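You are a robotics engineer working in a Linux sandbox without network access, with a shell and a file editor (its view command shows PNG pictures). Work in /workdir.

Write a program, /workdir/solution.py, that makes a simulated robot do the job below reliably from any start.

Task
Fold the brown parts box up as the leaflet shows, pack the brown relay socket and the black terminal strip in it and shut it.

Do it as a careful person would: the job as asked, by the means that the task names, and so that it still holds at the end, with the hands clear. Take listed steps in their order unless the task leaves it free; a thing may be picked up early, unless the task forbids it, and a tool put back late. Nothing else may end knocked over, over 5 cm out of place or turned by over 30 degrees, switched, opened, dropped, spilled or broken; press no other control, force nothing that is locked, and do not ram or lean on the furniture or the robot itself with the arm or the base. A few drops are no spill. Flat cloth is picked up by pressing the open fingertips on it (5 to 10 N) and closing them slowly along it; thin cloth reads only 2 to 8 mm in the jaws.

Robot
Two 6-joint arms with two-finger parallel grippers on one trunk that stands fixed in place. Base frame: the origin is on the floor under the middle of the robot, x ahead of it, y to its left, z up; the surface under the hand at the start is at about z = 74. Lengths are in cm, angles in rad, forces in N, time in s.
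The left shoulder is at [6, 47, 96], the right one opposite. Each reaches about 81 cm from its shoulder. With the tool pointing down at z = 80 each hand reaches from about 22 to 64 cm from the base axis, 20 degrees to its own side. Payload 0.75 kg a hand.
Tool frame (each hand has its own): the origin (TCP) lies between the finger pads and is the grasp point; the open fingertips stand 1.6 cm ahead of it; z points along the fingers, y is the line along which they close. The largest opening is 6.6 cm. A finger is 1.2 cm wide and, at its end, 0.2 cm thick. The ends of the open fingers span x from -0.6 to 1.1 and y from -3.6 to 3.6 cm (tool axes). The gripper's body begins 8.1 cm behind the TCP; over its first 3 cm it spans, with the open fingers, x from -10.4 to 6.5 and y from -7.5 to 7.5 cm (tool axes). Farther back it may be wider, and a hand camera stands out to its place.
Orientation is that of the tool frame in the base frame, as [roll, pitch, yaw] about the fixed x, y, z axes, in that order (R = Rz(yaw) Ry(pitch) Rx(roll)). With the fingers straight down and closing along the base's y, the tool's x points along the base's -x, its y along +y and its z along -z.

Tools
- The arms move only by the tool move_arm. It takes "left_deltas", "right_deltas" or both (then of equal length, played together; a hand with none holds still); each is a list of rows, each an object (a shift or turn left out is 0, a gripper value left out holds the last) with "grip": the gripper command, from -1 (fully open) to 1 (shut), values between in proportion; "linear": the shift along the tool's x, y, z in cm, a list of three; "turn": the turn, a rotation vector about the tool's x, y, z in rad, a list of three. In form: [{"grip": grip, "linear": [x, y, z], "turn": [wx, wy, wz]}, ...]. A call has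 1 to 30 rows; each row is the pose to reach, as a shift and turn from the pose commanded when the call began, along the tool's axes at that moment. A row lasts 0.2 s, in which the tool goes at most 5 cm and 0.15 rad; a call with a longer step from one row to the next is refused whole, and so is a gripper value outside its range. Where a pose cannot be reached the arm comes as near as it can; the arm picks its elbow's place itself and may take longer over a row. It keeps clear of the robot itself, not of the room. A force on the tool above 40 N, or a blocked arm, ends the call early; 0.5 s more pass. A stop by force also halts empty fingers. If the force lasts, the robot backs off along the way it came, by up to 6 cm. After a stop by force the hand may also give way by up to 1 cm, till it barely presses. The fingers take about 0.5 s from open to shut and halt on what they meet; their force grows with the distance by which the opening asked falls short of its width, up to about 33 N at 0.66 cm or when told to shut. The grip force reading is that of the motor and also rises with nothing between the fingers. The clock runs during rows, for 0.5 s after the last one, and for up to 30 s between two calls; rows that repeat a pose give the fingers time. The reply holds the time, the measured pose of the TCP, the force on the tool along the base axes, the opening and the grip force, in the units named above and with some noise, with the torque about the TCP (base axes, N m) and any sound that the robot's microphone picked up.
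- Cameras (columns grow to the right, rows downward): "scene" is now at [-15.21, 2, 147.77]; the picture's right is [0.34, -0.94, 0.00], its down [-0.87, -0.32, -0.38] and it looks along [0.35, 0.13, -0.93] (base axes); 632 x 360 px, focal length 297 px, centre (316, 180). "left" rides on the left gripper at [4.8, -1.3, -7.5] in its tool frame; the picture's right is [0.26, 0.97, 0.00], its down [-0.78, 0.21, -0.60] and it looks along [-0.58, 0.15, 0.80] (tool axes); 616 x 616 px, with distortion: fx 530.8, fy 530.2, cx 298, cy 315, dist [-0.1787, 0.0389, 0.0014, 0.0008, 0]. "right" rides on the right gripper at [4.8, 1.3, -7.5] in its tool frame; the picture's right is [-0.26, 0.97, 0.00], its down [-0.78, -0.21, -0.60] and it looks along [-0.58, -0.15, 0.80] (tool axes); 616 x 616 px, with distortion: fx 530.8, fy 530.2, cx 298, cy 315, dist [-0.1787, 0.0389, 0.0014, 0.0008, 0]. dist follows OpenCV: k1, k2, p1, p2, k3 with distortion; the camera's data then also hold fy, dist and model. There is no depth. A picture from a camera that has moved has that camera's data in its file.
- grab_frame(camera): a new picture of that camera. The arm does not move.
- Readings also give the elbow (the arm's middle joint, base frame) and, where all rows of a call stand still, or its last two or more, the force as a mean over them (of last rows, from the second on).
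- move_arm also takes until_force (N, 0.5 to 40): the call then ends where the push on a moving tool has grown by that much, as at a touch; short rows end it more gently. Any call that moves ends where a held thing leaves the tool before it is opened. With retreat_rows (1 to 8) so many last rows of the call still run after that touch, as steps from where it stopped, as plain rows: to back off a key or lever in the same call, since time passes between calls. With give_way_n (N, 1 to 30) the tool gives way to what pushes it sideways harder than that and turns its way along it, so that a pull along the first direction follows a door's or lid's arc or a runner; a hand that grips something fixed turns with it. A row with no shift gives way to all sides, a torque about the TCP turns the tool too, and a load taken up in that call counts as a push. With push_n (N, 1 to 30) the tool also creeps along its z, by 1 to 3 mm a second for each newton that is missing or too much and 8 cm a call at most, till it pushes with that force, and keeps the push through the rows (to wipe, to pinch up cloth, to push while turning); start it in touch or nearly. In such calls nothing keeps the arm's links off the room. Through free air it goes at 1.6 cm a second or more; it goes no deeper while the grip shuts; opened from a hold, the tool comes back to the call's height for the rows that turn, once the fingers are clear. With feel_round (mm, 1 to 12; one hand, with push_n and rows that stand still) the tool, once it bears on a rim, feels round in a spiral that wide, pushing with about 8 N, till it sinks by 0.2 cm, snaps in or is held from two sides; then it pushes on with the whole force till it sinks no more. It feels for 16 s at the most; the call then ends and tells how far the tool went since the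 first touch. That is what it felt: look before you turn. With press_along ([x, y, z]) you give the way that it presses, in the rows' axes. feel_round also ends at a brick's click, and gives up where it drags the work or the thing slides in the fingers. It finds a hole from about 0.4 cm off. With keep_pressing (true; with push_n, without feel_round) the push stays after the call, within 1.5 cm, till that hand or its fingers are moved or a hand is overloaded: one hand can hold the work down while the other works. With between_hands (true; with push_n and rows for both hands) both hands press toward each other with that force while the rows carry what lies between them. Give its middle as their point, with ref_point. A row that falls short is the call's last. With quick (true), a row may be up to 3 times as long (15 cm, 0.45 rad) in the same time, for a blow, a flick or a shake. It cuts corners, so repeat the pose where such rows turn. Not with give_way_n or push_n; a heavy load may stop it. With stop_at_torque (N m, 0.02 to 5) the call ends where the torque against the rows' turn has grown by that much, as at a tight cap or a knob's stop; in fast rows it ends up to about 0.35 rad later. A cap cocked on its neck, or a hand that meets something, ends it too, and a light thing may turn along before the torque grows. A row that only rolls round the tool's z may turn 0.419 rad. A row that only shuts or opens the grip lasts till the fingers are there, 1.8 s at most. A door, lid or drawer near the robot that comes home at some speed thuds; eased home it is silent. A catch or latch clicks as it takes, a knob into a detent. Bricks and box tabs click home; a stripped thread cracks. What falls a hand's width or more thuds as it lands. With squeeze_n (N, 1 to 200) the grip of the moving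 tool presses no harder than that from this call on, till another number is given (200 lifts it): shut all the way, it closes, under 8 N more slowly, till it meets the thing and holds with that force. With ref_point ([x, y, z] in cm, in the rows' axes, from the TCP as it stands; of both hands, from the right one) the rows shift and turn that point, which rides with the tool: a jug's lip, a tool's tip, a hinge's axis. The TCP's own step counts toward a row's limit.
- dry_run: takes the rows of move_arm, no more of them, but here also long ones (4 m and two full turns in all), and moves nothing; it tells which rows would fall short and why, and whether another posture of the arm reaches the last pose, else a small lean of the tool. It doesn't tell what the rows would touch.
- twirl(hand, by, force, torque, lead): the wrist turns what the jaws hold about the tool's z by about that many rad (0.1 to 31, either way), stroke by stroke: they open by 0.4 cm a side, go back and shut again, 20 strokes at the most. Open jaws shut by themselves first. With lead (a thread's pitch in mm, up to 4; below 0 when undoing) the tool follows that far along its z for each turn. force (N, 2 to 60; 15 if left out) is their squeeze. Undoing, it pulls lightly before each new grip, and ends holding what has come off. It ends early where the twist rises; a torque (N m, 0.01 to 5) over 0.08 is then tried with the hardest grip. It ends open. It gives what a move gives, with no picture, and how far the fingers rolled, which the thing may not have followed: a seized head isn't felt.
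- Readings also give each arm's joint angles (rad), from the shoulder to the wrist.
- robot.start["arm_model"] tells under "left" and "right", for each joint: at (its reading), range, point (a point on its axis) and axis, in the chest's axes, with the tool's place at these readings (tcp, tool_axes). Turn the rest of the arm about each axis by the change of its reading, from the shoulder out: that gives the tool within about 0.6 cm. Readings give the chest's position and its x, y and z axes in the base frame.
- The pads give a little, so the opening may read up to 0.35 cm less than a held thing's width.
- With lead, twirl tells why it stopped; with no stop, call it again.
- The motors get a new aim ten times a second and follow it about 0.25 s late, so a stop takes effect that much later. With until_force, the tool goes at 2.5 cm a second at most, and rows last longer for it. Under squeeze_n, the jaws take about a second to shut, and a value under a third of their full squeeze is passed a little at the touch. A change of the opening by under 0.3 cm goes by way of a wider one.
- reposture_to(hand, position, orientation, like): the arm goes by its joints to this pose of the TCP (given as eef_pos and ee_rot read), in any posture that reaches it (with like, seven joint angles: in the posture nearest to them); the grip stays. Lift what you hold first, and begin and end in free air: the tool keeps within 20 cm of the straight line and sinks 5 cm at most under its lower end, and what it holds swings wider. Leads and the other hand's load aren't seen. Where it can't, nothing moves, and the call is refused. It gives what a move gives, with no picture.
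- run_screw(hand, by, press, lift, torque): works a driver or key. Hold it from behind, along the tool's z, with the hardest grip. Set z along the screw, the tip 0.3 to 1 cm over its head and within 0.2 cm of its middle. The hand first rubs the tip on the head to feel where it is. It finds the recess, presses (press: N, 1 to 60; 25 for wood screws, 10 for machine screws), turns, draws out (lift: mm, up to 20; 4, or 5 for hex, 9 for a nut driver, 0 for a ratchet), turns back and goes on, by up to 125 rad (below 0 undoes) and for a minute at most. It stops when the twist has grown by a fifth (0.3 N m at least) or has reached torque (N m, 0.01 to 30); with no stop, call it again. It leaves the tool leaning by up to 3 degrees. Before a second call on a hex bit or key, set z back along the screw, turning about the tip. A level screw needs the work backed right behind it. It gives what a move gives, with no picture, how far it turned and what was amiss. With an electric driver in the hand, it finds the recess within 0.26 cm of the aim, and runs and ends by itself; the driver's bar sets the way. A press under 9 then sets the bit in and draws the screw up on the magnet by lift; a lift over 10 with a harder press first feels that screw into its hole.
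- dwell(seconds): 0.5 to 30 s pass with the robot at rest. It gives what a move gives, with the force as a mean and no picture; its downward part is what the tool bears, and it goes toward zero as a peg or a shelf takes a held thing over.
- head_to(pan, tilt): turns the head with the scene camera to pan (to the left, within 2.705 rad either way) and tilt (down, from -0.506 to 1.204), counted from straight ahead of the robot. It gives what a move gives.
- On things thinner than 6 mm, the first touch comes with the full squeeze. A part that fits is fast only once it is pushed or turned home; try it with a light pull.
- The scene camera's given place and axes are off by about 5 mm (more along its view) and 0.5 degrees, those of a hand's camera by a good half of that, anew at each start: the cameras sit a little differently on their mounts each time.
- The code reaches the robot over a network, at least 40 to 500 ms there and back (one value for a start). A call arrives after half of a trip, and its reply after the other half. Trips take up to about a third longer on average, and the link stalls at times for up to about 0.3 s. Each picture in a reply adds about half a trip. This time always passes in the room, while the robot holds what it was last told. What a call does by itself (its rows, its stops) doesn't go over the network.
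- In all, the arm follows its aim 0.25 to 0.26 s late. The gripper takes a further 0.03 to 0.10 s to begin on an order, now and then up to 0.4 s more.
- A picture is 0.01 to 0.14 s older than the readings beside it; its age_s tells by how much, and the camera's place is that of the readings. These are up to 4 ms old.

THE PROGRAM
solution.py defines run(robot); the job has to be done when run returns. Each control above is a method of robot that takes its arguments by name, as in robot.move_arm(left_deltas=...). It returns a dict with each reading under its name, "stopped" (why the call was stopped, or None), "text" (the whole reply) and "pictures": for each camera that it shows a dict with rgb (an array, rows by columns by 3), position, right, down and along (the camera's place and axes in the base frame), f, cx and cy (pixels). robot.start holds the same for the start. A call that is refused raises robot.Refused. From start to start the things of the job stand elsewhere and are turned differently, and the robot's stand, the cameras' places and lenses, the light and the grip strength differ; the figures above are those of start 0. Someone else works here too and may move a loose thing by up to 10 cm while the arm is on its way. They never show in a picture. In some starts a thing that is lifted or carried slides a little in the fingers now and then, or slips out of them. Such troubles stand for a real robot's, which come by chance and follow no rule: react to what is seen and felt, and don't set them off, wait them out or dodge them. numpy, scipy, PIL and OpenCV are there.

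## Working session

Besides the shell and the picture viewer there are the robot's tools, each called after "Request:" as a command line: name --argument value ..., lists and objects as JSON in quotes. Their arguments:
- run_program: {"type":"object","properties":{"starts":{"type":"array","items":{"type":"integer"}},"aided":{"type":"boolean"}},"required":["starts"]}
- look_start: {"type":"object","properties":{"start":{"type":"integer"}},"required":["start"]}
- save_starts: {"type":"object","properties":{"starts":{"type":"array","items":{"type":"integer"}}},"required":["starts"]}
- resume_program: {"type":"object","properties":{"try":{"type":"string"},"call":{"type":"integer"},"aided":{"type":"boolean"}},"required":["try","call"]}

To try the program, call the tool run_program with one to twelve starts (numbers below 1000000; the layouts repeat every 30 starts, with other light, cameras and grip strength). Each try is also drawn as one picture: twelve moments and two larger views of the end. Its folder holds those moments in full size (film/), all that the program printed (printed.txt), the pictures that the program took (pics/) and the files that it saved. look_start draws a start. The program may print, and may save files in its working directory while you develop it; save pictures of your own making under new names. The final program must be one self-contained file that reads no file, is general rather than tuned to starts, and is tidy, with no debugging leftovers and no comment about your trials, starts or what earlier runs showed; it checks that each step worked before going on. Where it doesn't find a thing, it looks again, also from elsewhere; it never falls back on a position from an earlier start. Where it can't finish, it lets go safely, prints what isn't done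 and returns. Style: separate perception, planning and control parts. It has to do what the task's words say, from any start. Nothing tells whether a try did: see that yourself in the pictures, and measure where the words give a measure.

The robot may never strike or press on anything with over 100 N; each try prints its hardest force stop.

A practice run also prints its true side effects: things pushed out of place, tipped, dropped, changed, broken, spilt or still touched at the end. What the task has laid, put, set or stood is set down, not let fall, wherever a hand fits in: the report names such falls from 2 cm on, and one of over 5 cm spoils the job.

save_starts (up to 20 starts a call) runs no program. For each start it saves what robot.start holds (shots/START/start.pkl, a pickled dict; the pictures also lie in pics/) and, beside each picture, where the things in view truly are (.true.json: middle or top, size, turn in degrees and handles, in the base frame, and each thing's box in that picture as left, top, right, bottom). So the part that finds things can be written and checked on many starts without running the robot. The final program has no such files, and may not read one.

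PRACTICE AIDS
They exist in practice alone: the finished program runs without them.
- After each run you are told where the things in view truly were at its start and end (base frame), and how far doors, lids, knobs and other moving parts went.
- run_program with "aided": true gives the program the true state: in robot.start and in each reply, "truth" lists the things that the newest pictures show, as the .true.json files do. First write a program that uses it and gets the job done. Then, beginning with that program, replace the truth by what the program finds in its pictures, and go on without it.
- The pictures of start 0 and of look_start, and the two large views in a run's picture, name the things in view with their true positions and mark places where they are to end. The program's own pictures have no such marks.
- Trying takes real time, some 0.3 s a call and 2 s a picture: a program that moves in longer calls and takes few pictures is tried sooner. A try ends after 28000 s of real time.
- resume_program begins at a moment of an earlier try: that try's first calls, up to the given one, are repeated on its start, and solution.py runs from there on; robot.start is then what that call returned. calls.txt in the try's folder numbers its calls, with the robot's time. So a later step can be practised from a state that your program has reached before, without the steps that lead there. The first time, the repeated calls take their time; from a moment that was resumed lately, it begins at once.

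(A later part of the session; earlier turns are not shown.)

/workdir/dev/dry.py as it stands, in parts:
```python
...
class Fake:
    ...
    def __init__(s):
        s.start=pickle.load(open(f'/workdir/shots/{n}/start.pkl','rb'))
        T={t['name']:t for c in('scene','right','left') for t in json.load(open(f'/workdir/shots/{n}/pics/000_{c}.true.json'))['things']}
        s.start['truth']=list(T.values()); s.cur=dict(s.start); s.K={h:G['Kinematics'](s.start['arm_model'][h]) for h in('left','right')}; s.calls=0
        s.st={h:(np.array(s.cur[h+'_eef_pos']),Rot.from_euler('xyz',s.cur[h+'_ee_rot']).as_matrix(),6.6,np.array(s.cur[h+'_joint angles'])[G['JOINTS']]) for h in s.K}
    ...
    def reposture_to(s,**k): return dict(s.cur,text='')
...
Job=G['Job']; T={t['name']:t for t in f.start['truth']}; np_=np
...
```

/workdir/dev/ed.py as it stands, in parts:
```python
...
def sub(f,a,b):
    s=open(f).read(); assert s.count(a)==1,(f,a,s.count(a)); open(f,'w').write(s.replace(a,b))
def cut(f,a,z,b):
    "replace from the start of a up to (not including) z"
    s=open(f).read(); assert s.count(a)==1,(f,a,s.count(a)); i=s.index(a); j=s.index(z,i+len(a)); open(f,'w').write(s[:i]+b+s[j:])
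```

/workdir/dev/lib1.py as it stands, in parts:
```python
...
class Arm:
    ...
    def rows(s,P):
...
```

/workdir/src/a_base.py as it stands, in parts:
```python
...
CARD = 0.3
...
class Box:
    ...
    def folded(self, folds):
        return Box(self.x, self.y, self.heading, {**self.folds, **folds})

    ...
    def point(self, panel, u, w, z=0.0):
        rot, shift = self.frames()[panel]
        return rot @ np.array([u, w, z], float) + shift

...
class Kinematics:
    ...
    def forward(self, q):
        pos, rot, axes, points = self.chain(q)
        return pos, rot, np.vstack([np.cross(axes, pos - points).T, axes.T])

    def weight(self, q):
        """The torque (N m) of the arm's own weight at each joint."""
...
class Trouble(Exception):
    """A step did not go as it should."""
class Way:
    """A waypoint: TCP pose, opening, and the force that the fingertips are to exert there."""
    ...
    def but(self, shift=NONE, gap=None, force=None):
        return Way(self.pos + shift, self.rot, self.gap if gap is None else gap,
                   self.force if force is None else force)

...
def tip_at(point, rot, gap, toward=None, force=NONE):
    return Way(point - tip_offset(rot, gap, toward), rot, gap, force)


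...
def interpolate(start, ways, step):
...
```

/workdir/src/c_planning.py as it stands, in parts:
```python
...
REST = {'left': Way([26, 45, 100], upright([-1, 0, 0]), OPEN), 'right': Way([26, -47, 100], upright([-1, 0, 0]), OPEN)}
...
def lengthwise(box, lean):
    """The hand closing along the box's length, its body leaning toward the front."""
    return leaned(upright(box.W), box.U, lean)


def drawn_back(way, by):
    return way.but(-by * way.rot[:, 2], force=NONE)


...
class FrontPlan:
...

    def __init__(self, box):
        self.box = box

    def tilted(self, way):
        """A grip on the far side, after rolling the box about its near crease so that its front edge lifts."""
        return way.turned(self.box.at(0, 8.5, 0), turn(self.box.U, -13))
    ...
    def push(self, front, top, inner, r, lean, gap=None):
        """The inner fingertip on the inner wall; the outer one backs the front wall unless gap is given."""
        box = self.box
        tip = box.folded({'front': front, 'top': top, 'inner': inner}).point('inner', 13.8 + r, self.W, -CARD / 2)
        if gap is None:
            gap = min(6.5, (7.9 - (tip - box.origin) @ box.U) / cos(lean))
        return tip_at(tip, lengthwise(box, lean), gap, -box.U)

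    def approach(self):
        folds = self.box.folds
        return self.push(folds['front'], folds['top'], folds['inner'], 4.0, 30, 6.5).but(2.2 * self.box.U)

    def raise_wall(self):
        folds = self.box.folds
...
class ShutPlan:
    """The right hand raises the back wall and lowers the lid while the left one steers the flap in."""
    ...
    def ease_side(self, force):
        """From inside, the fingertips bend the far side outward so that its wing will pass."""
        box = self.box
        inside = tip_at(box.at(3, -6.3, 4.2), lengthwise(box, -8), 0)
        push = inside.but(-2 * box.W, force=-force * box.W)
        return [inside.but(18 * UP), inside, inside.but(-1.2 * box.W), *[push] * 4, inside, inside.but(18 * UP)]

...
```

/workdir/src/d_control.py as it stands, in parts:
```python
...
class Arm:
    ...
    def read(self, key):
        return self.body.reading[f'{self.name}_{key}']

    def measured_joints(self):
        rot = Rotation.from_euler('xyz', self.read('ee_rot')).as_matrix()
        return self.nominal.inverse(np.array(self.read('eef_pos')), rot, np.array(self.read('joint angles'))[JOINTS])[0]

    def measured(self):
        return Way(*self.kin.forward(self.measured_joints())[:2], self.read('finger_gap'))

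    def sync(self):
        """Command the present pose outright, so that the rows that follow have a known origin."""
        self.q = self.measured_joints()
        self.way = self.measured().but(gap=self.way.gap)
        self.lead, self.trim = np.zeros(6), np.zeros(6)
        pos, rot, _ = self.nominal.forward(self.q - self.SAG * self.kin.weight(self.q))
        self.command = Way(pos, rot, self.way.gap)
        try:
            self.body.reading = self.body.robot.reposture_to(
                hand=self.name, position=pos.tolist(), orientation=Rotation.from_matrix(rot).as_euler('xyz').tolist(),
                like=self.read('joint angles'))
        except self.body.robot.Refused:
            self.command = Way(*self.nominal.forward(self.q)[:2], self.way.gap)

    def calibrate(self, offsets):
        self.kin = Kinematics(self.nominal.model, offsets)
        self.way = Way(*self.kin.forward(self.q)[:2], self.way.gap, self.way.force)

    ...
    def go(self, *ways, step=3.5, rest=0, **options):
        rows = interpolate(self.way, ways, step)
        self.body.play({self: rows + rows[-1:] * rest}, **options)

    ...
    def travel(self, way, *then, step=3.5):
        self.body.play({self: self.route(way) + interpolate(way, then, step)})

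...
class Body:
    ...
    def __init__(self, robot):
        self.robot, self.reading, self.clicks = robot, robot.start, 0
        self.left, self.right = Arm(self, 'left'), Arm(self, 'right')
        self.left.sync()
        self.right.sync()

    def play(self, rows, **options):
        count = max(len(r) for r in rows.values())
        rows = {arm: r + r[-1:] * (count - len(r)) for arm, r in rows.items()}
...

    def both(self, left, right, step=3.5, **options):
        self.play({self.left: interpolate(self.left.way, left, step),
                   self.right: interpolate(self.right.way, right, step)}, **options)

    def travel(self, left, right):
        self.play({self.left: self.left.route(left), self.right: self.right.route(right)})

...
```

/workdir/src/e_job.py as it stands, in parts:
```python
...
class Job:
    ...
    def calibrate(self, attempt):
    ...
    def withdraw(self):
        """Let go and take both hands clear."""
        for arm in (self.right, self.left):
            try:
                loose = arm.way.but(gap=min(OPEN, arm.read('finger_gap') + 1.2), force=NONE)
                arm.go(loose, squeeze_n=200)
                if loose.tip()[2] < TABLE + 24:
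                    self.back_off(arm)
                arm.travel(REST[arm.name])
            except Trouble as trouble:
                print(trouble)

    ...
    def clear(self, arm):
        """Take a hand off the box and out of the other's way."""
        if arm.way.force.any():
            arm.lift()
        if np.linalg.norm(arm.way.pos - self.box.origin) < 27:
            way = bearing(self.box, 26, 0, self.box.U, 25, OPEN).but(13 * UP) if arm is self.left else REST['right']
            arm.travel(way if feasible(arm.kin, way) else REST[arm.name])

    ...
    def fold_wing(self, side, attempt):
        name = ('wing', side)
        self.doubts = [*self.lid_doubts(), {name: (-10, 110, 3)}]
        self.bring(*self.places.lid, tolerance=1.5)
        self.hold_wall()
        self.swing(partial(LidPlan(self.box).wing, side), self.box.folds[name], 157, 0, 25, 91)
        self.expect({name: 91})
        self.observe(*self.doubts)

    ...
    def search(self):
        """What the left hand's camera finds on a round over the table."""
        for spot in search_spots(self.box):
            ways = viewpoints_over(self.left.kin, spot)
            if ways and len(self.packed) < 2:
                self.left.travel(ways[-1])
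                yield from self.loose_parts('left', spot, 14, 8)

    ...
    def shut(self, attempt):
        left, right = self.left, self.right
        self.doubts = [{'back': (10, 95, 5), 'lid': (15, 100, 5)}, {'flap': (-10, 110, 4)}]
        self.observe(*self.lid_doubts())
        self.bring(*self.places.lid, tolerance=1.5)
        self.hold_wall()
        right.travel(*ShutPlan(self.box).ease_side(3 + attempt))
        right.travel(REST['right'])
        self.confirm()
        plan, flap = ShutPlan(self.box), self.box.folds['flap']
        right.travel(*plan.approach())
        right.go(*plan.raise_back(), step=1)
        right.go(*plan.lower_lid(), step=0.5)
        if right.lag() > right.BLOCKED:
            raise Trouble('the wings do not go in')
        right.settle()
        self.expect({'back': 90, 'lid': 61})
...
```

```bash
cd /workdir; cp -r src old/src10a; cat dev/ed.py; python3 - <<'E'
exec(open('/workdir/dev/ed.py').read())
cut(C,"    def sync(self):","    def calibrate(self, offsets):",'''    def sync(self):
        """Command the present pose outright, so that the rows that follow have a known origin; False if that was stopped."""
        self.q = self.measured_joints()
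        self.way = self.measured().but(gap=self.way.gap)
        self.lead, self.trim = np.zeros(6), np.zeros(6)
        pos, rot, _ = self.nominal.forward(self.q - self.SAG * self.kin.weight(self.q))
        self.command = Way(pos, rot, self.way.gap)
        try:
            self.body.reading = self.body.robot.reposture_to(
                hand=self.name, position=pos.tolist(), orientation=Rotation.from_matrix(rot).as_euler('xyz').tolist(),
                like=self.read('joint angles'))
            return not self.body.reading['stopped']
        except self.body.robot.Refused:
            self.command = Way(*self.nominal.forward(self.q)[:2], self.way.gap)
            return True

''')
sub(C,'''        self.left.sync()
        self.right.sync()

    def play(self, rows, **options):
''','''        self.sync()

    def sync(self):
        for _ in range(3):
            if all([self.left.sync(), self.right.sync()]):
                return

    def play(self, rows, patient=True, **options):
        """Play rows for one hand or both. They go on where card has left the jaws or, once, the other hand was jolted."""
''')
cut(C,"                self.left.sync()\n                self.right.sync()\n                for arm, way in idle","    def both(self",'''                self.sync()
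                for arm, way in idle.items():
                    arm.go(way)
                row = stopped and re.search(r'row (\\d+)', stopped)
                jolt = row and patient and any(f'{arm.name} hand' in stopped for arm in idle)
                if jolt or row and 'left the tool' in stopped:
                    done = source[min(len(source) - 1, k + int(row.group(1)))]
                    rest = {arm: interpolate(arm.way, r[done:], 3.8) for arm, r in rows.items()}
                    return self.play(rest, patient and not jolt, **options)
                raise Trouble(f'a move ended early: {stopped or "out of reach"}')

''')
sub(J,'''        """Let go and take both hands clear."""
        for arm in (self.right, self.left):''','''        """Let go and take both hands clear, last the one that holds the box down."""
        for arm in sorted((self.right, self.left), key=lambda arm: arm.way.force.any()):''')
sub(J,"self.box.folds[name], 157, 0, 25, 91)","self.box.folds[name], 157, 0, 25, 115)")
sub(J,'''        right.travel(*ShutPlan(self.box).ease_side(3 + attempt))
        right.travel(REST['right'])
''','''        if self.box.folds['back'] + self.box.folds['lid'] < 88:
            right.travel(*ShutPlan(self.box).ease_side(3 + attempt))
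            right.travel(REST['right'])
''')
sub(P,'''    def __init__(self, box):
        self.box = box

    def tilted(self, way):
        """A grip on the far side''','''    def __init__(self, box):
        self.box, self.curled = box, box.folds['top'] + box.folds['inner'] > 55

    def tilted(self, way):
        """A grip on the far side''')
sub(P,'''    def approach(self):
        folds = self.box.folds
        return self.push(''','''    def backing(self, front):
        """The outer fingertip low on the front wall, the inner one above an inner wall that is curled already."""
        tip = self.box.folded({'front': front}).point('front', 7.65 + 3.2, self.W, -CARD / 2)
        return tip_at(tip, lengthwise(self.box, 48), 6.5, self.box.U)

    def approach(self):
        folds = self.box.folds
        if self.curled:
            return drawn_back(self.backing(folds['front'] - 15), 7)
        return self.push(''')
sub(P,'''        folds = self.box.folds
        path = [(60, 2, 1''','''        folds = self.box.folds
        if self.curled:
            return [self.backing(a) for a in np.linspace(folds['front'] - 15, 88, 7)]
        path = [(60, 2, 1''')
E
grep -h "stopped in" runs/057_start0/log.txt | head -3; grep -n "play2\|def play" dev/*.py
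```

```text
A,B,P,C,J=['/workdir/src/'+n for n in ('a_base.py','b_perception.py','c_planning.py','d_control.py','e_job.py')]
def sub(f,a,b):
    s=open(f).read(); assert s.count(a)==1,(f,a,s.count(a)); open(f,'w').write(s.replace(a,b))
def cut(f,a,z,b):
    "replace from the start of a up to (not including) z"
    s=open(f).read(); assert s.count(a)==1,(f,a,s.count(a)); i=s.index(a); j=s.index(z,i+len(a)); open(f,'w').write(s[:i]+b+s[j:])
  >>[155] turn_ears stopped in row 5 (right hand): the held thing left the tool; the commanded pose is now the measured one
  >>[165] turn_ears stopped in row 4 (right hand): the held thing left the tool; the commanded pose is now the measured one
  >>[191] turn_ears stopped in row 4 (right hand): the held thing left the tool; the commanded pose is now the measured one
dev/harness.py:72:def play(self, rows, **options):
dev/lib0.py:32:    def play(s,paths,grips=None,**kw):
dev/lib1.py:99:    def play(s,paths,**kw):
dev/probe.py:3:_play2 = Body.play
dev/probe.py:4:def play2(self, rows, **options):
dev/probe.py:5:    try: _play2(self, rows, **options)
dev/probe.py:10:Body.play = play2
```

```bash
cd /workdir; python3 - <<'E'
exec(open('/workdir/dev/ed.py').read())
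sub(C,"return self.play(rest, patient and not jolt, **options)","return self.play(rest, patient=patient and not jolt, **options)")
E
cat > dev/inject.py <<'E'

SEEN = set()
def once(key):
    if key in SEEN: return False
    SEEN.add(key); return True
_cw = Job.close_wall
def close_wall(self, plan):
    if once('wall'): raise Trouble('INJECTED')
    _cw(self, plan)
Job.close_wall = close_wall
_horn = ShutPlan.horn
_ledge = ledge
def ledge(box, u, z, w=3):
    if u == 11 and once('shut'): raise Trouble('INJECTED')
    return _ledge(box, u, z, w)
E
cat dev/mk.py; python3 dev/mk.py dev/inject.py; TOL=0.7 python3 dev/dry.py 0 | grep -v "fold_wing.* r~fl\|shut.* r~"
```

```text
# build solution.py: mk.py [final] [last=N] [resume=RUN:step] [extra.py]
import sys,glob,base64,pickle
A=sys.argv[1:]; fs=sorted(glob.glob('/workdir/src/*.py'))+([] if 'final' in A else ['/workdir/dev/harness.py'])+[a for a in A if a.endswith('.py')]
s=''.join(open(f).read() for f in fs)
for a in A:
    if a.startswith('last='): s+=f'\nLAST={a[5:]}\n'
    if a.startswith('resume='):
        run,stage=a[7:].split(':'); d=glob.glob(f'/workdir/runs/{run}*')[0]; raw=open(f'{d}/state_{stage}.pkl','rb').read()
        s+=f'\nRESUME={base64.b64encode(raw)!r}\n'; print('resume',d.split('/')[-1],'call',pickle.loads(raw)[2])
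open('/workdir/solution.py','w').write(s); compile(s,'solution.py','exec')
!! 100 turn_ears [arm.go(*plan.leave())] r~d405:rail=0.5
!! rolling the inner wall over: INJECTED
!! shutting the lid: INJECTED
!! DONE
dry end t 667.5 calls 232
```

Request:
run_program --starts '[0,25,6,9,17,29]' --aided true

```text
start 0: the program ran to its end; ended at 685 s after 334 calls; force stops 0; side effects: none; picture: runs/058_start0/film.png
truly, at the start (base frame, cm): brown parts box middle [29.7, -1.3, 74.1], turned 155.0 degrees; brown relay socket middle [28.6, 37.4, 75.9], turned 48.0 degrees; brown parts box inside top [29.6, -1.5, 74.3], turned 155.0 degrees; black terminal strip middle [35.5, 29.6, 75.9], turned 123.0 degrees; order board middle [32.3, 33.4, 74.5], turned 43.0 degrees; brown parts box front wall middle [34.1, 8.1, 74.1], turned to -0.0 degrees (shut 90.0, open 0.0); brown parts box back wall middle [25.3, -10.8, 74.1], turned to -0.0 degrees (shut 90.0, open 0.0); brown parts box right side middle [18.9, 3.7, 74.1], turned to -0.0 degrees (shut 90.0, open 0.0); brown parts box left side middle [40.5, -6.4, 74.1], turned to -0.0 degrees (shut 90.0, open 0.0); brown parts box wall top middle [35.4, 10.9, 74.1], turned to -0.0 degrees (shut 90.0, open 0.0); brown parts box right front ear middle [23.2, 13.0, 74.1], turned to -0.0 degrees (shut 90.0, open 0.0); brown parts box inner wall middle [36.7, 13.7, 74.1], turned to -0.0 degrees (shut 90.0, open 0.0); brown parts box left front ear middle [44.8, 2.9, 74.1], turned to -0.0 degrees (shut 90.0, open 0.0); brown parts box left back ear middle [36.1, -15.7, 74.1], turned to 0.0 degrees (shut 90.0, open 0.0); brown parts box lid middle [21.1, -19.8, 74.1], turned to -0.0 degrees (shut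 90.0, open 0.0); brown parts box left lid wing middle [30.7, -24.6, 74.1], turned to 0.0 degrees (shut 90.0, open 0.0)
truly, at the end (base frame, cm): brown parts box middle [29.9, -9.8, 74.1], turned -179.0 degrees; brown relay socket middle [28.6, 37.4, 75.9], turned 48.0 degrees; brown parts box inside top [29.9, -10.0, 74.3], turned -179.0 degrees; black terminal strip middle [35.5, 29.6, 75.9], turned 123.0 degrees; brown parts box lid flap middle [30.5, -39.6, 74.2], turned to 0.1 degrees (shut 90.0, open 0.0); order board middle [32.3, 33.4, 74.5], turned 43.0 degrees; brown parts box lid middle [30.3, -30.2, 74.2], turned to -0.0 degrees (shut 90.0, open 0.0); brown parts box left lid wing middle [41.1, -30.3, 74.2], turned to 0.1 degrees (shut 90.0, open 0.0); brown parts box back wall middle [30.1, -20.3, 74.2], turned to 0.0 degrees (shut 90.0, open 0.0); brown parts box right back ear middle [23.9, -17.4, 76.8], turned to 86.9 degrees (shut 90.0, open 0.0); brown parts box left back ear middle [36.3, -17.2, 77.0], turned to 86.8 degrees (shut 90.0, open 0.0); brown parts box right side middle [20.8, -10.0, 76.9], turned to 91.3 degrees (shut 90.0, open 0.0)
truly, parts that move: brown parts box front wall turns from 90 (shut) to 0 (open) degrees: -0 at the start, -2 to 90.9 on the way, 89.6 at the end; brown parts box back wall turns from 90 (shut) to 0 (open) degrees: -0 at the start, -1.2 to 5.1 on the way, 0 at the end; brown parts box right side turns from 90 (shut) to 0 (open) degrees: -0 at the start, -0 to 158.3 on the way, 91.3 at the end; brown parts box left side turns from 90 (shut) to 0 (open) degrees: -0 at the start, -0 to 158.5 on the way, 88.8 at the end; brown parts box wall top turns from 90 (shut) to 0 (open) degrees: -0 at the start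, -0.2 to 97.5 on the way, 79.5 at the end; brown parts box right front ear turns from 90 (shut) to 0 (open) degrees: -0 at the start, -69.7 to 145.7 on the way, 89.6 at the end; brown parts box inner wall turns from 90 (shut) to 0 (open) degrees: -0 at the start, -0 to 110.3 on the way, 99.6 at the end; brown parts box left front ear turns from 90 (shut) to 0 (open) degrees: -0 at the start, -70.5 to 153.6 on the way, 89.6 at the end
rolling the inner wall over: INJECTED
rolling the inner wall over: the inner wall has jammed
rolling the inner wall over: the tabs have not gone home
rolling the inner wall over: the tabs have not gone home
Not done from 7 rolling the inner wall over

start 25: the program ran to its end; ended at 784 s after 364 calls; force stops 0; side effects: none; picture: runs/058_start25/film.png
truly, at the start (base frame, cm): brown parts box middle [40.4, -15.7, 74.1], turned -154.0 degrees; brown relay socket middle [41.4, 28.2, 75.9], turned -75.0 degrees; brown parts box inside top [40.4, -15.9, 74.3], turned -154.0 degrees; black terminal strip middle [31.1, 26.7, 75.9], turned 0.0 degrees; order board middle [36.0, 27.3, 74.5], turned -80.0 degrees; brown parts box right side middle [29.7, -21.0, 74.1], turned to -0.0 degrees (shut 90.0, open 0.0); brown parts box right front ear middle [25.1, -11.8, 74.1], turned to -0.0 degrees (shut 90.0, open 0.0); brown parts box front wall middle [35.7, -6.4, 74.1], turned to -0.0 degrees (shut 90.0, open 0.0); brown parts box wall top middle [34.4, -3.6, 74.1], turned to -0.0 degrees (shut 90.0, open 0.0); brown parts box inner wall middle [33.0, -0.9, 74.1], turned to -0.0 degrees (shut 90.0, open 0.0); brown parts box right back ear middle [34.3, -30.2, 74.1], turned to 0.0 degrees (shut 90.0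, open 0.0); brown parts box back wall middle [45.0, -25.1, 74.1], turned to -0.0 degrees (shut 90.0, open 0.0); brown parts box left front ear middle [46.5, -1.3, 74.1], turned to -0.0 degrees (shut 90.0, open 0.0); brown parts box left side middle [51.0, -10.4, 74.1], turned to -0.0 degrees (shut 90.0, open 0.0); brown parts box left back ear middle [55.6, -19.6, 74.1], turned to 0.0 degrees (shut 90.0, open 0.0); brown parts box right lid wing middle [39.9, -39.0, 74.1], turned to 0.0 degrees (shut 90.0, open 0.0)
truly, at the end (base frame, cm): brown parts box middle [30.9, -10.1, 74.1], turned -179.0 degrees; brown relay socket middle [41.4, 28.2, 75.9], turned -75.0 degrees; brown parts box inside top [30.9, -10.3, 74.3], turned -179.0 degrees; black terminal strip middle [31.1, 26.7, 75.9], turned 0.0 degrees; brown parts box lid flap middle [31.1, -39.9, 74.2], turned to 0.0 degrees (shut 90.0, open 0.0); brown parts box right lid wing middle [20.2, -30.9, 74.2], turned to 1.1 degrees (shut 90.0, open 0.0); brown parts box lid middle [31.0, -30.4, 74.1], turned to -0.0 degrees (shut 90.0, open 0.0); order board middle [36.0, 27.3, 74.5], turned -80.0 degrees; brown parts box left lid wing middle [41.8, -30.7, 74.2], turned to 0.1 degrees (shut 90.0, open 0.0); brown parts box back wall middle [30.9, -20.5, 74.1], turned to 0.0 degrees (shut 90.0, open 0.0); brown parts box right back ear middle [24.8, -17.6, 76.8], turned to 88.1 degrees (shut 90.0, open 0.0); brown parts box left back ear middle [37.2, -17.5, 77.0], turned to 87.1 degrees (shut 90.0, open 0.0); brown parts box right side middle [21.8, -10.2, 76.9], turned to 91.7 degrees (shut 90.0, open 0.0)
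truly, parts that move: brown parts box right side turns from 90 (shut) to 0 (open) degrees: -0 at the start, -0 to 158.2 on the way, 91.7 at the end; brown parts box right front ear turns from 90 (shut) to 0 (open) degrees: -0 at the start, -69.4 to 147.7 on the way, 88.3 at the end; brown parts box front wall turns from 90 (shut) to 0 (open) degrees: -0 at the start, -1 to 90.5 on the way, 41.8 at the end; brown parts box wall top turns from 90 (shut) to 0 (open) degrees: -0 at the start, -0.2 to 97 on the way, 33.8 at the end; brown parts box inner wall turns from 90 (shut) to 0 (open) degrees: -0 at the start, -0 to 113.3 on the way, 66.6 at the end; brown parts box right back ear turns from 90 (shut) to 0 (open) degrees: 0 at the start, -64.4 to 152.5 on the way, 88.1 at the end; brown parts box back wall turns from 90 (shut) to 0 (open) degrees: -0 at the start, -0.8 to 4 on the way, 0 at the end; brown parts box left front ear turns from 90 (shut) to 0 (open) degrees: -0 at the start, -73.6 to 154 on the way, 90.6 at the end
rolling the inner wall over: INJECTED
rolling the inner wall over: the inner wall has jammed
rolling the inner wall over: the tabs have not gone home
rolling the inner wall over: the tabs have not gone home
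Not done from 7 rolling the inner wall over

start 6: the program ran to its end; ended at 707 s after 393 calls; force stops 1, the hardest at 40 N; side effects: none; picture: runs/058_start6/film.png
truly, at the start (base frame, cm): brown parts box middle [43.2, -24.5, 74.1], turned -165.0 degrees; brown relay socket middle [39.6, 6.3, 75.9], turned 136.0 degrees; brown parts box inside top [43.3, -24.6, 74.3], turned -165.0 degrees; black terminal strip middle [47.7, 12.9, 75.9], turned -149.0 degrees; order board middle [43.8, 9.9, 74.5], turned 131.0 degrees; brown parts box right side middle [31.7, -27.6, 74.1], turned to -0.0 degrees (shut 90.0, open 0.0); brown parts box right front ear middle [29.1, -17.7, 74.1], turned to -0.0 degrees (shut 90.0, open 0.0); brown parts box right back ear middle [34.4, -37.5, 74.1], turned to 0.0 degrees (shut 90.0, open 0.0); brown parts box front wall middle [40.5, -14.4, 74.1], turned to -0.0 degrees (shut 90.0, open 0.0); brown parts box back wall middle [46.0, -34.5, 74.1], turned to -0.0 degrees (shut 90.0, open 0.0); brown parts box wall top middle [39.7, -11.4, 74.1], turned to -0.0 degrees (shut 90.0, open 0.0); brown parts box inner wall middle [38.9, -8.5, 74.1], turned to -0.0 degrees (shut 90.0, open 0.0); brown parts box right lid wing middle [38.2, -47.2, 74.1], turned to 0.0 degrees (shut 90.0, open 0.0); brown parts box left side middle [54.7, -21.3, 74.1], turned to -0.0 degrees (shut 90.0, open 0.0); brown parts box left front ear middle [52.0, -11.4, 74.1], turned to -0.0 degrees (shut 90.0, open 0.0); brown parts box lid middle [48.6, -44.1, 74.1], turned to 0.0 degrees (shut 90.0, open 0.0)
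truly, at the end (base frame, cm): brown parts box middle [29.9, -11.7, 74.2], turned -180.0 degrees; brown relay socket middle [39.6, 6.3, 75.9], turned 136.0 degrees; brown parts box inside top [29.9, -11.8, 74.3], turned -180.0 degrees; black terminal strip middle [47.7, 12.9, 75.9], turned -149.0 degrees; brown parts box lid flap middle [30.0, -41.4, 74.2], turned to 0.3 degrees (shut 90.0, open 0.0); brown parts box lid middle [30.0, -32.0, 74.1], turned to 0.0 degrees (shut 90.0, open 0.0); brown parts box left lid wing middle [40.8, -32.2, 74.2], turned to 0.3 degrees (shut 90.0, open 0.0); brown parts box back wall middle [29.9, -22.1, 74.2], turned to -0.0 degrees (shut 90.0, open 0.0); brown parts box right back ear middle [23.6, -19.2, 77.0], turned to 85.9 degrees (shut 90.0, open 0.0); brown parts box left back ear middle [36.4, -19.1, 77.1], turned to 85.9 degrees (shut 90.0, open 0.0); folded blue t-shirt middle [45.1, 69.9, 76.9], turned -179.0 degrees; folded blue t-shirt middle [45.6, 69.3, 74.9], turned 179.0 degrees; brown parts box right side middle [20.7, -11.7, 76.9], turned to 88.7 degrees (shut 90.0, open 0.0); brown parts box left side middle [39.2, -11.6, 76.9], turned to 85.5 degrees (shut 90.0, open 0.0)
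truly, parts that move: brown parts box right side turns from 90 (shut) to 0 (open) degrees: -0 at the start, -0 to 159.1 on the way, 88.7 at the end; brown parts box right front ear turns from 90 (shut) to 0 (open) degrees: -0 at the start, -66.7 to 147.6 on the way, 86.8 at the end; brown parts box right back ear turns from 90 (shut) to 0 (open) degrees: 0 at the start, -63 to 154.4 on the way, 85.9 at the end; brown parts box front wall turns from 90 (shut) to 0 (open) degrees: -0 at the start, -1.3 to 90.5 on the way, 41 at the end; brown parts box back wall turns from 90 (shut) to 0 (open) degrees: -0 at the start, -1 to 3.8 on the way, -0 at the end; brown parts box wall top turns from 90 (shut) to 0 (open) degrees: -0 at the start, -0.1 to 97.4 on the way, 32 at the end; brown parts box inner wall turns from 90 (shut) to 0 (open) degrees: -0 at the start, -0 to 115.9 on the way, 68.2 at the end; brown parts box right lid wing turns from 90 (shut) to 0 (open) degrees: 0 at the start, 0 to 1.4 on the way, 1.1 at the end
raising a side: it has sprung flat again
raising a side: a move ended early: stopped in row 1 (right hand): the force on the tool passed its limit at 40 N (the readings are from after the stop); the commanded pose is now the measured one
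rolling the inner wall over: INJECTED
rolling the inner wall over: the inner wall has jammed
rolling the inner wall over: a move ended early: out of reach
rolling the inner wall over: a move ended early: out of reach
Not done from 7 rolling the inner wall over

start 9: the program ran to its end; ended at 796 s after 390 calls; force stops 1, the hardest at 40 N; side effects: none; picture: runs/058_start9/film.png
truly, at the start (base frame, cm): brown parts box middle [39.1, -10.1, 74.1], turned -178.0 degrees; brown relay socket middle [35.8, 28.0, 75.9], turned 42.0 degrees; brown parts box inside top [39.2, -10.2, 74.3], turned -178.0 degrees; black terminal strip middle [41.9, 19.5, 75.9], turned 117.0 degrees; brown parts box right side middle [27.2, -10.5, 74.1], turned to -0.0 degrees (shut 90.0, open 0.0); order board middle [39.2, 23.6, 74.5], turned 37.0 degrees; brown parts box inner wall middle [38.5, 6.5, 74.1], turned to -0.0 degrees (shut 90.0, open 0.0); brown parts box right front ear middle [26.9, -0.3, 74.1], turned to -0.0 degrees (shut 90.0, open 0.0); brown parts box wall top middle [38.6, 3.4, 74.1], turned to -0.0 degrees (shut 90.0, open 0.0); brown parts box right back ear middle [27.6, -20.8, 74.1], turned to 0.0 degrees (shut 90.0, open 0.0); brown parts box front wall middle [38.7, 0.4, 74.1], turned to -0.0 degrees (shut 90.0, open 0.0); brown parts box back wall middle [39.5, -20.5, 74.1], turned to -0.0 degrees (shut 90.0, open 0.0); brown parts box left front ear middle [50.6, 0.6, 74.1], turned to -0.0 degrees (shut 90.0, open 0.0); brown parts box left side middle [51.1, -9.6, 74.1], turned to -0.0 degrees (shut 90.0, open 0.0); brown parts box right lid wing middle [29.1, -31.1, 74.1], turned to 0.0 degrees (shut 90.0, open 0.0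); brown parts box lid middle [39.9, -30.4, 74.1], turned to 0.0 degrees (shut 90.0, open 0.0)
truly, at the end (base frame, cm): brown parts box middle [30.3, -8.7, 74.1], turned -180.0 degrees; brown relay socket middle [35.8, 28.0, 75.9], turned 42.0 degrees; brown parts box inside top [30.3, -8.9, 74.3], turned -180.0 degrees; black terminal strip middle [41.9, 19.5, 75.9], turned 117.0 degrees; brown parts box lid flap middle [30.4, -38.5, 74.2], turned to 0.3 degrees (shut 90.0, open 0.0); brown parts box lid middle [30.3, -29.0, 74.2], turned to -0.0 degrees (shut 90.0, open 0.0); brown parts box left lid wing middle [41.1, -29.3, 74.2], turned to 0.2 degrees (shut 90.0, open 0.0); order board middle [39.2, 23.6, 74.5], turned 37.0 degrees; brown parts box back wall middle [30.3, -19.1, 74.1], turned to 0.0 degrees (shut 90.0, open 0.0); brown parts box right back ear middle [24.1, -16.2, 76.8], turned to 87.1 degrees (shut 90.0, open 0.0); brown parts box left back ear middle [36.6, -16.2, 76.9], turned to 85.2 degrees (shut 90.0, open 0.0); folded blue t-shirt middle [40.1, 79.9, 76.9], turned -179.0 degrees
truly, parts that move: brown parts box right side turns from 90 (shut) to 0 (open) degrees: -0 at the start, -0 to 158.5 on the way, 91.2 at the end; brown parts box inner wall turns from 90 (shut) to 0 (open) degrees: -0 at the start, -0 to 113.6 on the way, 67 at the end; brown parts box right front ear turns from 90 (shut) to 0 (open) degrees: -0 at the start, -70.5 to 148.2 on the way, 87.9 at the end; brown parts box wall top turns from 90 (shut) to 0 (open) degrees: -0 at the start, -0.2 to 97.9 on the way, 34.4 at the end; brown parts box right back ear turns from 90 (shut) to 0 (open) degrees: 0 at the start, -63.5 to 155.2 on the way, 87.1 at the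 end; brown parts box front wall turns from 90 (shut) to 0 (open) degrees: -0 at the start, -0.6 to 90.5 on the way, 41.4 at the end; brown parts box back wall turns from 90 (shut) to 0 (open) degrees: -0 at the start, -1.2 to 4.8 on the way, 0 at the end; brown parts box left front ear turns from 90 (shut) to 0 (open) degrees: -0 at the start, -73.4 to 155.4 on the way, 91.4 at the end
raising a side: it has sprung flat again
raising a side: a move ended early: stopped in row 2 (right hand): the force on the tool passed its limit at 40 N (the readings are from after the stop); the commanded pose is now the measured one
rolling the inner wall over: INJECTED
rolling the inner wall over: the inner wall has jammed
rolling the inner wall over: the tabs have not gone home
rolling the inner wall over: the tabs have not gone home
Not done from 7 rolling the inner wall over

start 17: the program ran to its end; ended at 936 s after 447 calls; force stops 1, the hardest at 40 N; side effects: none; picture: runs/058_start17/film.png
truly, at the start (base frame, cm): brown parts box middle [35.2, -3.7, 74.1], turned 157.0 degrees; brown relay socket middle [42.6, 35.9, 75.9], turned -13.0 degrees; brown parts box inside top [35.1, -3.8, 74.3], turned 157.0 degrees; black terminal strip middle [39.2, 26.1, 75.9], turned 62.0 degrees; order board middle [41.0, 30.7, 74.5], turned -18.0 degrees; brown parts box back wall middle [31.1, -13.3, 74.1], turned to -0.0 degrees (shut 90.0, open 0.0); brown parts box right back ear middle [20.2, -8.4, 74.1], turned to 0.0 degrees (shut 90.0, open 0.0); brown parts box right side middle [24.2, 1.0, 74.1], turned to -0.0 degrees (shut 90.0, open 0.0); brown parts box lid middle [27.2, -22.4, 74.1], turned to -0.0 degrees (shut 90.0, open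 0.0); brown parts box left back ear middle [42.1, -17.8, 74.1], turned to 0.0 degrees (shut 90.0, open 0.0); brown parts box front wall middle [39.3, 5.9, 74.1], turned to -0.0 degrees (shut 90.0, open 0.0); brown parts box inner wall middle [41.7, 11.5, 74.1], turned to -0.0 degrees (shut 90.0, open 0.0); brown parts box left side middle [46.2, -8.4, 74.1], turned to -0.0 degrees (shut 90.0, open 0.0); brown parts box right front ear middle [28.3, 10.4, 74.1], turned to -0.0 degrees (shut 90.0, open 0.0); brown parts box wall top middle [40.5, 8.8, 74.1], turned to -0.0 degrees (shut 90.0, open 0.0); brown parts box left lid wing middle [37.0, -26.9, 74.1], turned to 0.0 degrees (shut 90.0, open 0.0)
truly, at the end (base frame, cm): brown relay socket middle [39.2, -9.6, 75.2], turned -91.0 degrees; order board middle [41.0, 30.7, 74.5], turned -18.0 degrees; brown parts box lid middle [35.9, -10.6, 79.3], turned to 94.5 degrees (shut 90.0, open 0.0); brown parts box right side middle [26.8, -9.6, 76.9], turned to 89.7 degrees (shut 90.0, open 0.0)
truly, parts that move: brown parts box back wall turns from 90 (shut) to 0 (open) degrees: -0 at the start, -1.6 to 90.5 on the way, 88.1 at the end; brown parts box right back ear turns from 90 (shut) to 0 (open) degrees: 0 at the start, -67.2 to 152 on the way, 89.5 at the end; brown parts box right side turns from 90 (shut) to 0 (open) degrees: -0 at the start, -0 to 159.7 on the way, 89.7 at the end; brown parts box lid turns from 90 (shut) to 0 (open) degrees: -0 at the start, -0.4 to 94.5 on the way, 94.5 at the end; brown parts box left back ear turns from 90 (shut) to 0 (open) degrees: 0 at the start, -66 to 151.3 on the way, 89.5 at the end; brown parts box front wall turns from 90 (shut) to 0 (open) degrees: -0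 at the start, -0.6 to 90.5 on the way, 89.5 at the end; brown parts box inner wall turns from 90 (shut) to 0 (open) degrees: -0 at the start, -0 to 110.2 on the way, 93.4 at the end; brown parts box left side turns from 90 (shut) to 0 (open) degrees: -0 at the start, -0 to 159.2 on the way, 89.7 at the end
raising a side: it has sprung flat again
raising a side: a move ended early: stopped in row 4 (right hand): the force on the tool passed its limit at 40 N (the readings are from after the stop); the commanded pose is now the measured one
rolling the inner wall over: INJECTED
rolling the inner wall over: the inner wall has jammed
shutting the lid: INJECTED
DONE

start 29: the program ran to its end; ended at 674 s after 363 calls; force stops 0; side effects: none; picture: runs/058_start29/film.png
truly, at the start (base frame, cm): brown parts box middle [34.0, -24.5, 74.1], turned -172.0 degrees; brown relay socket middle [32.4, 18.5, 75.9], turned 37.0 degrees; brown parts box inside top [34.0, -24.7, 74.3], turned -172.0 degrees; black terminal strip middle [37.7, 9.5, 75.9], turned 112.0 degrees; order board middle [35.3, 13.8, 74.5], turned 32.0 degrees; brown parts box inner wall middle [31.7, -8.1, 74.1], turned to -0.0 degrees (shut 90.0, open 0.0); brown parts box wall top middle [32.1, -11.1, 74.1], turned to -0.0 degrees (shut 90.0, open 0.0); brown parts box front wall middle [32.5, -14.2, 74.1], turned to -0.0 degrees (shut 90.0, open 0.0); brown parts box left front ear middle [44.3, -12.7, 74.1], turned to -0.0 degrees (shut 90.0, open 0.0); brown parts box back wall middle [35.4, -34.8, 74.1], turned to -0.0 degrees (shut 90.0, open 0.0); brown parts box right side middle [22.2, -26.1, 74.1], turned to -0.0 degrees (shut 90.0, open 0.0); brown parts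 box right back ear middle [23.6, -36.3, 74.1], turned to 0.0 degrees (shut 90.0, open 0.0); brown parts box left side middle [45.8, -22.8, 74.1], turned to -0.0 degrees (shut 90.0, open 0.0); brown parts box right front ear middle [20.8, -16.0, 74.1], turned to -0.0 degrees (shut 90.0, open 0.0); brown parts box left back ear middle [47.2, -33.0, 74.1], turned to 0.0 degrees (shut 90.0, open 0.0); brown parts box lid middle [36.8, -44.6, 74.1], turned to 0.0 degrees (shut 90.0, open 0.0)
truly, at the end (base frame, cm): brown parts box middle [29.8, -9.3, 74.1], turned 178.0 degrees; brown relay socket middle [32.4, 18.5, 75.9], turned 37.0 degrees; brown parts box inside top [29.8, -9.4, 74.3], turned 178.0 degrees; black terminal strip middle [37.7, 9.5, 75.9], turned 112.0 degrees; brown parts box lid flap middle [28.8, -39.0, 74.2], turned to 0.1 degrees (shut 90.0, open 0.0); brown parts box lid middle [29.1, -29.6, 74.2], turned to -0.0 degrees (shut 90.0, open 0.0); brown parts box left lid wing middle [39.9, -30.3, 74.2], turned to 0.0 degrees (shut 90.0, open 0.0); folded blue t-shirt middle [40.2, 69.9, 76.9], turned -179.0 degrees; brown parts box back wall middle [29.4, -19.7, 74.2], turned to 0.0 degrees (shut 90.0, open 0.0); brown parts box right back ear middle [23.3, -16.6, 76.9], turned to 85.1 degrees (shut 90.0, open 0.0); folded blue t-shirt middle [40.6, 69.3, 74.9], turned 179.0 degrees; brown parts box left back ear middle [35.7, -16.9, 76.9], turned to 86.9 degrees (shut 90.0, open 0.0); order board middle [35.3, 13.8, 74.5], turned 32.0 degrees; brown parts box right side middle [20.6, -9.0, 76.9], turned to 89.3 degrees (shut 90.0, open 0.0)
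truly, parts that move: brown parts box inner wall turns from 90 (shut) to 0 (open) degrees: -0 at the start, -0 to 110.5 on the way, 100.1 at the end; brown parts box wall top turns from 90 (shut) to 0 (open) degrees: -0 at the start, -0.2 to 97.6 on the way, 79 at the end; brown parts box front wall turns from 90 (shut) to 0 (open) degrees: -0 at the start, -0.5 to 90.5 on the way, 89.6 at the end; brown parts box left front ear turns from 90 (shut) to 0 (open) degrees: -0 at the start, -72.5 to 154.3 on the way, 89.6 at the end; brown parts box back wall turns from 90 (shut) to 0 (open) degrees: -0 at the start, -0.3 to 4 on the way, 0 at the end; brown parts box right side turns from 90 (shut) to 0 (open) degrees: -0 at the start, -0 to 157.8 on the way, 89.3 at the end; brown parts box right back ear turns from 90 (shut) to 0 (open) degrees: 0 at the start, -63.1 to 152.6 on the way, 85.1 at the end; brown parts box left side turns from 90 (shut) to 0 (open) degrees: -0 at the start, -0 to 159.1 on the way, 90.5 at the end
rolling the inner wall over: INJECTED
rolling the inner wall over: the inner wall has jammed
rolling the inner wall over: the tabs have not gone home
rolling the inner wall over: the tabs have not gone home
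Not done from 7 rolling the inner wall over
```

```bash
cd /workdir; for s in 0 25; do sed -n '/== 7/,$p' runs/058_start$s/log.txt | grep -v "held thing" | cut -c1-130; done; awk '$1>=226' runs/058_start0/moves.txt | grep " l tip" | uniq | cut -c1-140 | head -42
```

```text
== 7 rolling the inner wall over call 198 t406
#204 t419 confirm<roll_inner+l (31.0-0.12,-9.7-0.08,91-0.1) fr36+1
!! rolling the inner wall over: INJECTED
#218 t448 review (30.7+0.02,-9.9-0.09,91-0.9) fr36+13 to1+75 in1+0
#224 t460 confirm<roll_inner+l (30.9-0.11,-9.7-0.03,91-0.7) fr49-0 to55+21 in24-23
!! rolling the inner wall over: the inner wall has jammed
#243 t500 review (30.4-0.03,-9.9-0.10,91-0.6) fr49-1 to55+26 in24-19 sN91-9
#250 t514 confirm<roll_inner+l (30.5-0.13,-9.9-0.07,91-0.6) fr49-0 to31+50 in61-55 sN91-9
#280 t576 roll_inner+l (30.3-0.12,-10.0+0.21,91-0.3) fr42-3 to42+48 in64+26 sN92-10
!! rolling the inner wall over: the tabs have not gone home
#287 t591 review (30.1-0.02,-10.0-0.03,91-0.5) fr42-1 to42+8 in64-6 sN92-9
#293 t603 confirm<roll_inner+l (30.3-0.19,-9.7-0.07,91-0.3) fr42+0 sN92-9
#323 t665 roll_inner+l (30.3-0.04,-9.7-0.05,91-0.5) fr90+1 to80+10 in100-10 sN91-9
!! rolling the inner wall over: the tabs have not gone home
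#330 t680 review (29.9+0.04,-9.8-0.09,91-0.7) fr90-0 to80-79 in100-93 sN91-9
!! Not done from 7 rolling the inner wall over
== 7 rolling the inner wall over call 209 t453
#215 t467 confirm<roll_inner+l (30.7-0.08,-9.6+0.03,91+0.2) fr37+1
!! rolling the inner wall over: INJECTED
#229 t501 review (30.4-0.03,-10.2+0.09,92-0.6) fr37+12 to1+77 in1+1
#234 t513 confirm<roll_inner+l (30.4-0.01,-10.0+0.10,92-0.4) fr49-1 to56+22 in28-25
!! rolling the inner wall over: the inner wall has jammed
#253 t554 review (29.8+0.05,-9.6+0.01,92-0.5) fr49-4 to56+30 in28-27
#258 t567 confirm<roll_inner+l (29.9+0.01,-9.5+0.21,92-0.5) fr50-1 to24+63 in66-65
#298 t646 roll_inner+l (29.9+0.12,-9.6+0.46,92-0.8) fr40-2 to34+56 in67+23
!! rolling the inner wall over: the tabs have not gone home
#305 t662 review (29.6+0.08,-9.7+0.03,92-0.6) fr40-5 to34+42 in67-41
#307 t668 confirm<take (29.6+0.06,-9.7+0.03,92-0.5) to34+42 in67-41
#314 t677 bring<roll_inner (31.0+0.01,-10.1+0.08,91-0.7) to34+42 in67-41
#319 t690 confirm<roll_inner+l (31.1+0.02,-9.9+0.13,91-0.6) fr41+0 to34+42 in66-41
#353 t761 roll_inner+l (31.2+0.04,-10.0+0.35,90-0.0) fr42-4 to34+56 in67+23
!! rolling the inner wall over: the tabs have not gone home
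#360 t778 review (30.9+0.04,-10.1+0.03,91-1.0) fr42-4 to34+42 in67-41
!! Not done from 7 rolling the inner wall over
226 roll_inner l tip[30.3 -3.3 79.4] e[ 0.56  0.67 -0.34] r[ 0.4 -0.3  0.5] F[-4.2, 13.3, 7.5] g6.56 f3.7
227 roll_inner l tip[30.6 -3.8 77.2] e[ 0.79 -0.47  1.59] r[-1.8 -1.1  0. ] F[-1.2, 6.5, 11.5] g4.86 f28.0
228 close_wall<close_wall l tip[30.6 -3.8 77.2] e[ 0.81 -0.5   2.3 ] r[-1.6 -1.2  0. ] F[-3.9, 11.2, 23.7] g4.82 f26.7
229 close_wall<close_wall l tip[30.  -2.9 77.6] e[ 0.21 -0.21  0.06] r[-0.7 -0.2  0.4] F[4.1, -9.9, 0.3] g4.81 f26.9
230 close_wall<close_wall l tip[30.  -2.8 77.6] e[ 0.2  -0.17  0.1 ] r[-0.8 -0.2  0.4] F[3.7, -6.6, -0.1] g4.81 f26.8
231 close_wall<close_wall l tip[29.9 -2.6 77.8] e[ 0.11 -0.13 -0.19] r[-0.6  0.   0.5] F[2.6, -7.2, 0.1] g4.78 f32.7
232 close_wall<close_wall l tip[29.9 -2.8 78.3] e[ 0.14 -0.3   0.59] r[-0.9 -0.1  0.2] F[-1.9, 8.5, 5.0] g4.81 f31.7
233 close_wall<close_wall l tip[29.9 -2.4 77.6] e[ 0.1   0.01 -0.31] r[0.3 0.  0.2] F[4.3, -8.6, 0.2] g4.81 f32.5
234 close_wall<close_wall l tip[29.9 -2.7 78.1] e[ 0.15 -0.24  0.46] r[-0.4 -0.1  0.1] F[-2.8, 8.8, 6.5] g4.81 f31.8
235 close_wall<close_wall l tip[29.8 -2.3 76.7] e[ 0.04  0.05 -0.5 ] r[0.  0.1 0.2] F[2.4, -4.1, 13.8] g4.77 f31.6
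236 close_wall<close_wall l tip[29.9 -2.4 76.6] e[0.11 0.11 1.64] r[ 0.4  0.1 -0.1] F[-5.6, 10.3, 23.0] g4.78 f32.0
237 withdraw l tip[29.8 -2.3 76.6] e[0.06 0.13 1.64] r[ 0.6  0.2 -0.1] F[-0.6, 2.1, 0.5] g5.99 f0.0
238 back_off<withdraw l tip[26.2  4.9 87.9] e[ 0.04 -0.01 -0.13] r[-0.1  0.1 -0.2] F[2.3, -4.2, -0.8] g5.98 f0.1
239 withdraw l tip[25.8 45.  98.3] e[ 0.02 -0.05 -0.08] r[ 0.1 -0.   0.1] F[2.0, -1.3, 0.3] g6.55 f0.1
248 roll_inner l tip[29.2  5.4 87.8] e[-0.08 -0.01 -0.1 ] r[ 0.   0.  -0.2] F[-3.0, 2.3, 1.2] g6.55 f0.0
251 roll_inner l tip[29.3  3.5 82.8] e[ 0.06  0.05 -0.06] r[ 0.1 -0.4 -0. ] F[-1.8, 2.0, 2.4] g6.55 f0.1
252 roll_inner l tip[29.6 -4.  79.5] e[ 0.24  0.24 -0.22] r[0.3 0.2 0.5] F[-2.2, 6.2, 2.6] g6.61 f1.1
253 roll_inner l tip[29.5 -3.7 75.9] e[ 0.18 -0.18  0.31] r[-0.5 -0.5  0.1] F[-1.7, 4.6, 2.2] g2.98 f0.3
254 close_wall<close_wall l tip[29.3 -3.7 74.7] e[-0.01 -0.15 -0.2 ] r[-0.3 -0.1  0.1] F[1.2, -1.7, 2.8] g2.8 f0.5
255 close_wall<close_wall l tip[29.  -3.1 74.9] e[-0.33 -0.2  -0.16] r[-0.3 -0.2 -0.4] F[3.4, -9.1, -4.9] g1.57 f1.3
256 close_wall<close_wall l tip[29.1 -2.8 74.8] e[-0.26  0.05 -0.26] r[-0.1 -0.1 -0.3] F[2.7, -8.1, -0.3] g0.82 f33.2
257 close_wall<close_wall l tip[29.1 -2.7 74.7] e[-0.18 -0.11  0.06] r[-0.3  0.2 -0.1] F[-2.4, 4.0, 13.8] g0.83 f32.8
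258 close_wall<close_wall l tip[29.2 -2.7 74.9] e[-0.11  0.05 -0.12] r[-0.1 -0.  -0.2] F[2.1, -6.0, -3.6] g1.83 f0.1
259 roll_inner l tip[29.3 -2.7 82. ] e[-0.03 -0.02  0.02] r[-0.2 -0.1 -0.3] F[0.7, 0.1, -2.1] g2.49 f0.1
260 roll_inner l tip[29.4 -5.3 84.4] e[ 0.05 -0.01  0.09] r[-0.1  0.1 -0.2] F[-1.8, 2.3, 1.8] g6.61 f0.0
261 roll_inner l tip[29.4 -5.1 83.5] e[ 0.05  0.09 -0.21] r[ 1.  -0.6 -0.5] F[-0.8, 3.3, 23.0] g6.24 f0.1
262 roll_inner l tip[29.4 -5.1 83.5] e[ 0.05  0.1  -0.02] r[ 1.  -0.7 -0.5] F[-3.9, 6.7, 28.8] g6.22 f0.1
264 roll_inner l tip[29.5 -5.1 86.4] e[ 0.13  0.17 -0.13] r[-0.   0.1  0.3] F[1.6, -2.6, -3.6] g6.56 f0.0
265 roll_inner l tip[25.2 -5.4 84.6] e[-0.08 -0.13  0.26] r[-0.5 -0.2 -0.2] F[-1.5, 2.9, 2.8] g6.55 f0.1
266 roll_inner l tip[25.3 -5.3 84.2] e[-0.03 -0.04 -0.12] r[ 0.1 -0.2  0. ] F[-0.1, -1.7, 1.3] g6.57 f0.1
267 roll_inner l tip[25.3 -5.3 83.5] e[ 0.01 -0.04 -0.17] r[ 1.2 -0.6 -0.3] F[0.8, -1.4, 21.2] g6.26 f0.1
268 roll_inner l tip[25.4 -5.3 83.5] e[ 0.02 -0.04 -0.02] r[ 1.1 -0.6 -0.4] F[-2.2, 5.3, 28.8] g6.22 f0.0
270 roll_inner l tip[25.3 -5.2 86.3] e[-0.07  0.09 -0.24] r[ 0.3  0.1 -0.1] F[1.1, -3.1, -3.8] g6.62 f0.1
271 roll_inner l tip[33.5 -5.2 84.5] e[ 0.19 -0.01  0.19] r[-0.1 -0.   0.2] F[-1.9, 2.5, 3.7] g6.61 f0.0
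272 roll_inner l tip[33.4 -5.2 84.2] e[ 0.1   0.07 -0.12] r[-0.1 -0.2  0.2] F[1.6, -0.7, 1.9] g6.61 f0.1
273 roll_inner l tip[33.3 -5.1 84.1] e[ 0.    0.1  -0.26] r[0.3 0.2 0.2] F[3.4, -2.4, -2.9] g6.61 f0.0
274 roll_inner l tip[33.2 -5.3 84.3] e[-0.08 -0.08 -0.04] r[-0.   0.2 -0.4] F[-0.8, 1.2, -2.8] g6.62 f0.0
275 roll_inner l tip[33.2 -5.4 83.6] e[-0.11 -0.23 -0.08] r[ 1.  -1.1 -0.7] F[0.6, -1.6, 21.3] g6.27 f0.1
277 roll_inner l tip[33.1 -5.2 86.6] e[-0.23 -0.02 -0.1 ] r[ 0.2  0.2 -0.2] F[2.5, -2.0, -3.1] g6.62 f0.0
278 roll_inner l tip[28.7 -2.7 84.5] e[-0.13 -0.04  0.02] r[-0.2  0.1 -0.3] F[-0.7, 5.9, -0.2] g2.96 f0.1
281 withdraw l tip[28.8 -2.8 84.6] e[ 0.   -0.1   0.07] r[-0.1 -0.3 -0.1] F[-0.6, 2.6, 1.4] g4.17 f0.2
282 back_off<withdraw l tip[24.1  4.9 90.2] e[-0.03  0.08 -0.05] r[ 0.1 -0.2  0.1] F[1.5, -4.4, -1.1] g4.17 f0.1
```

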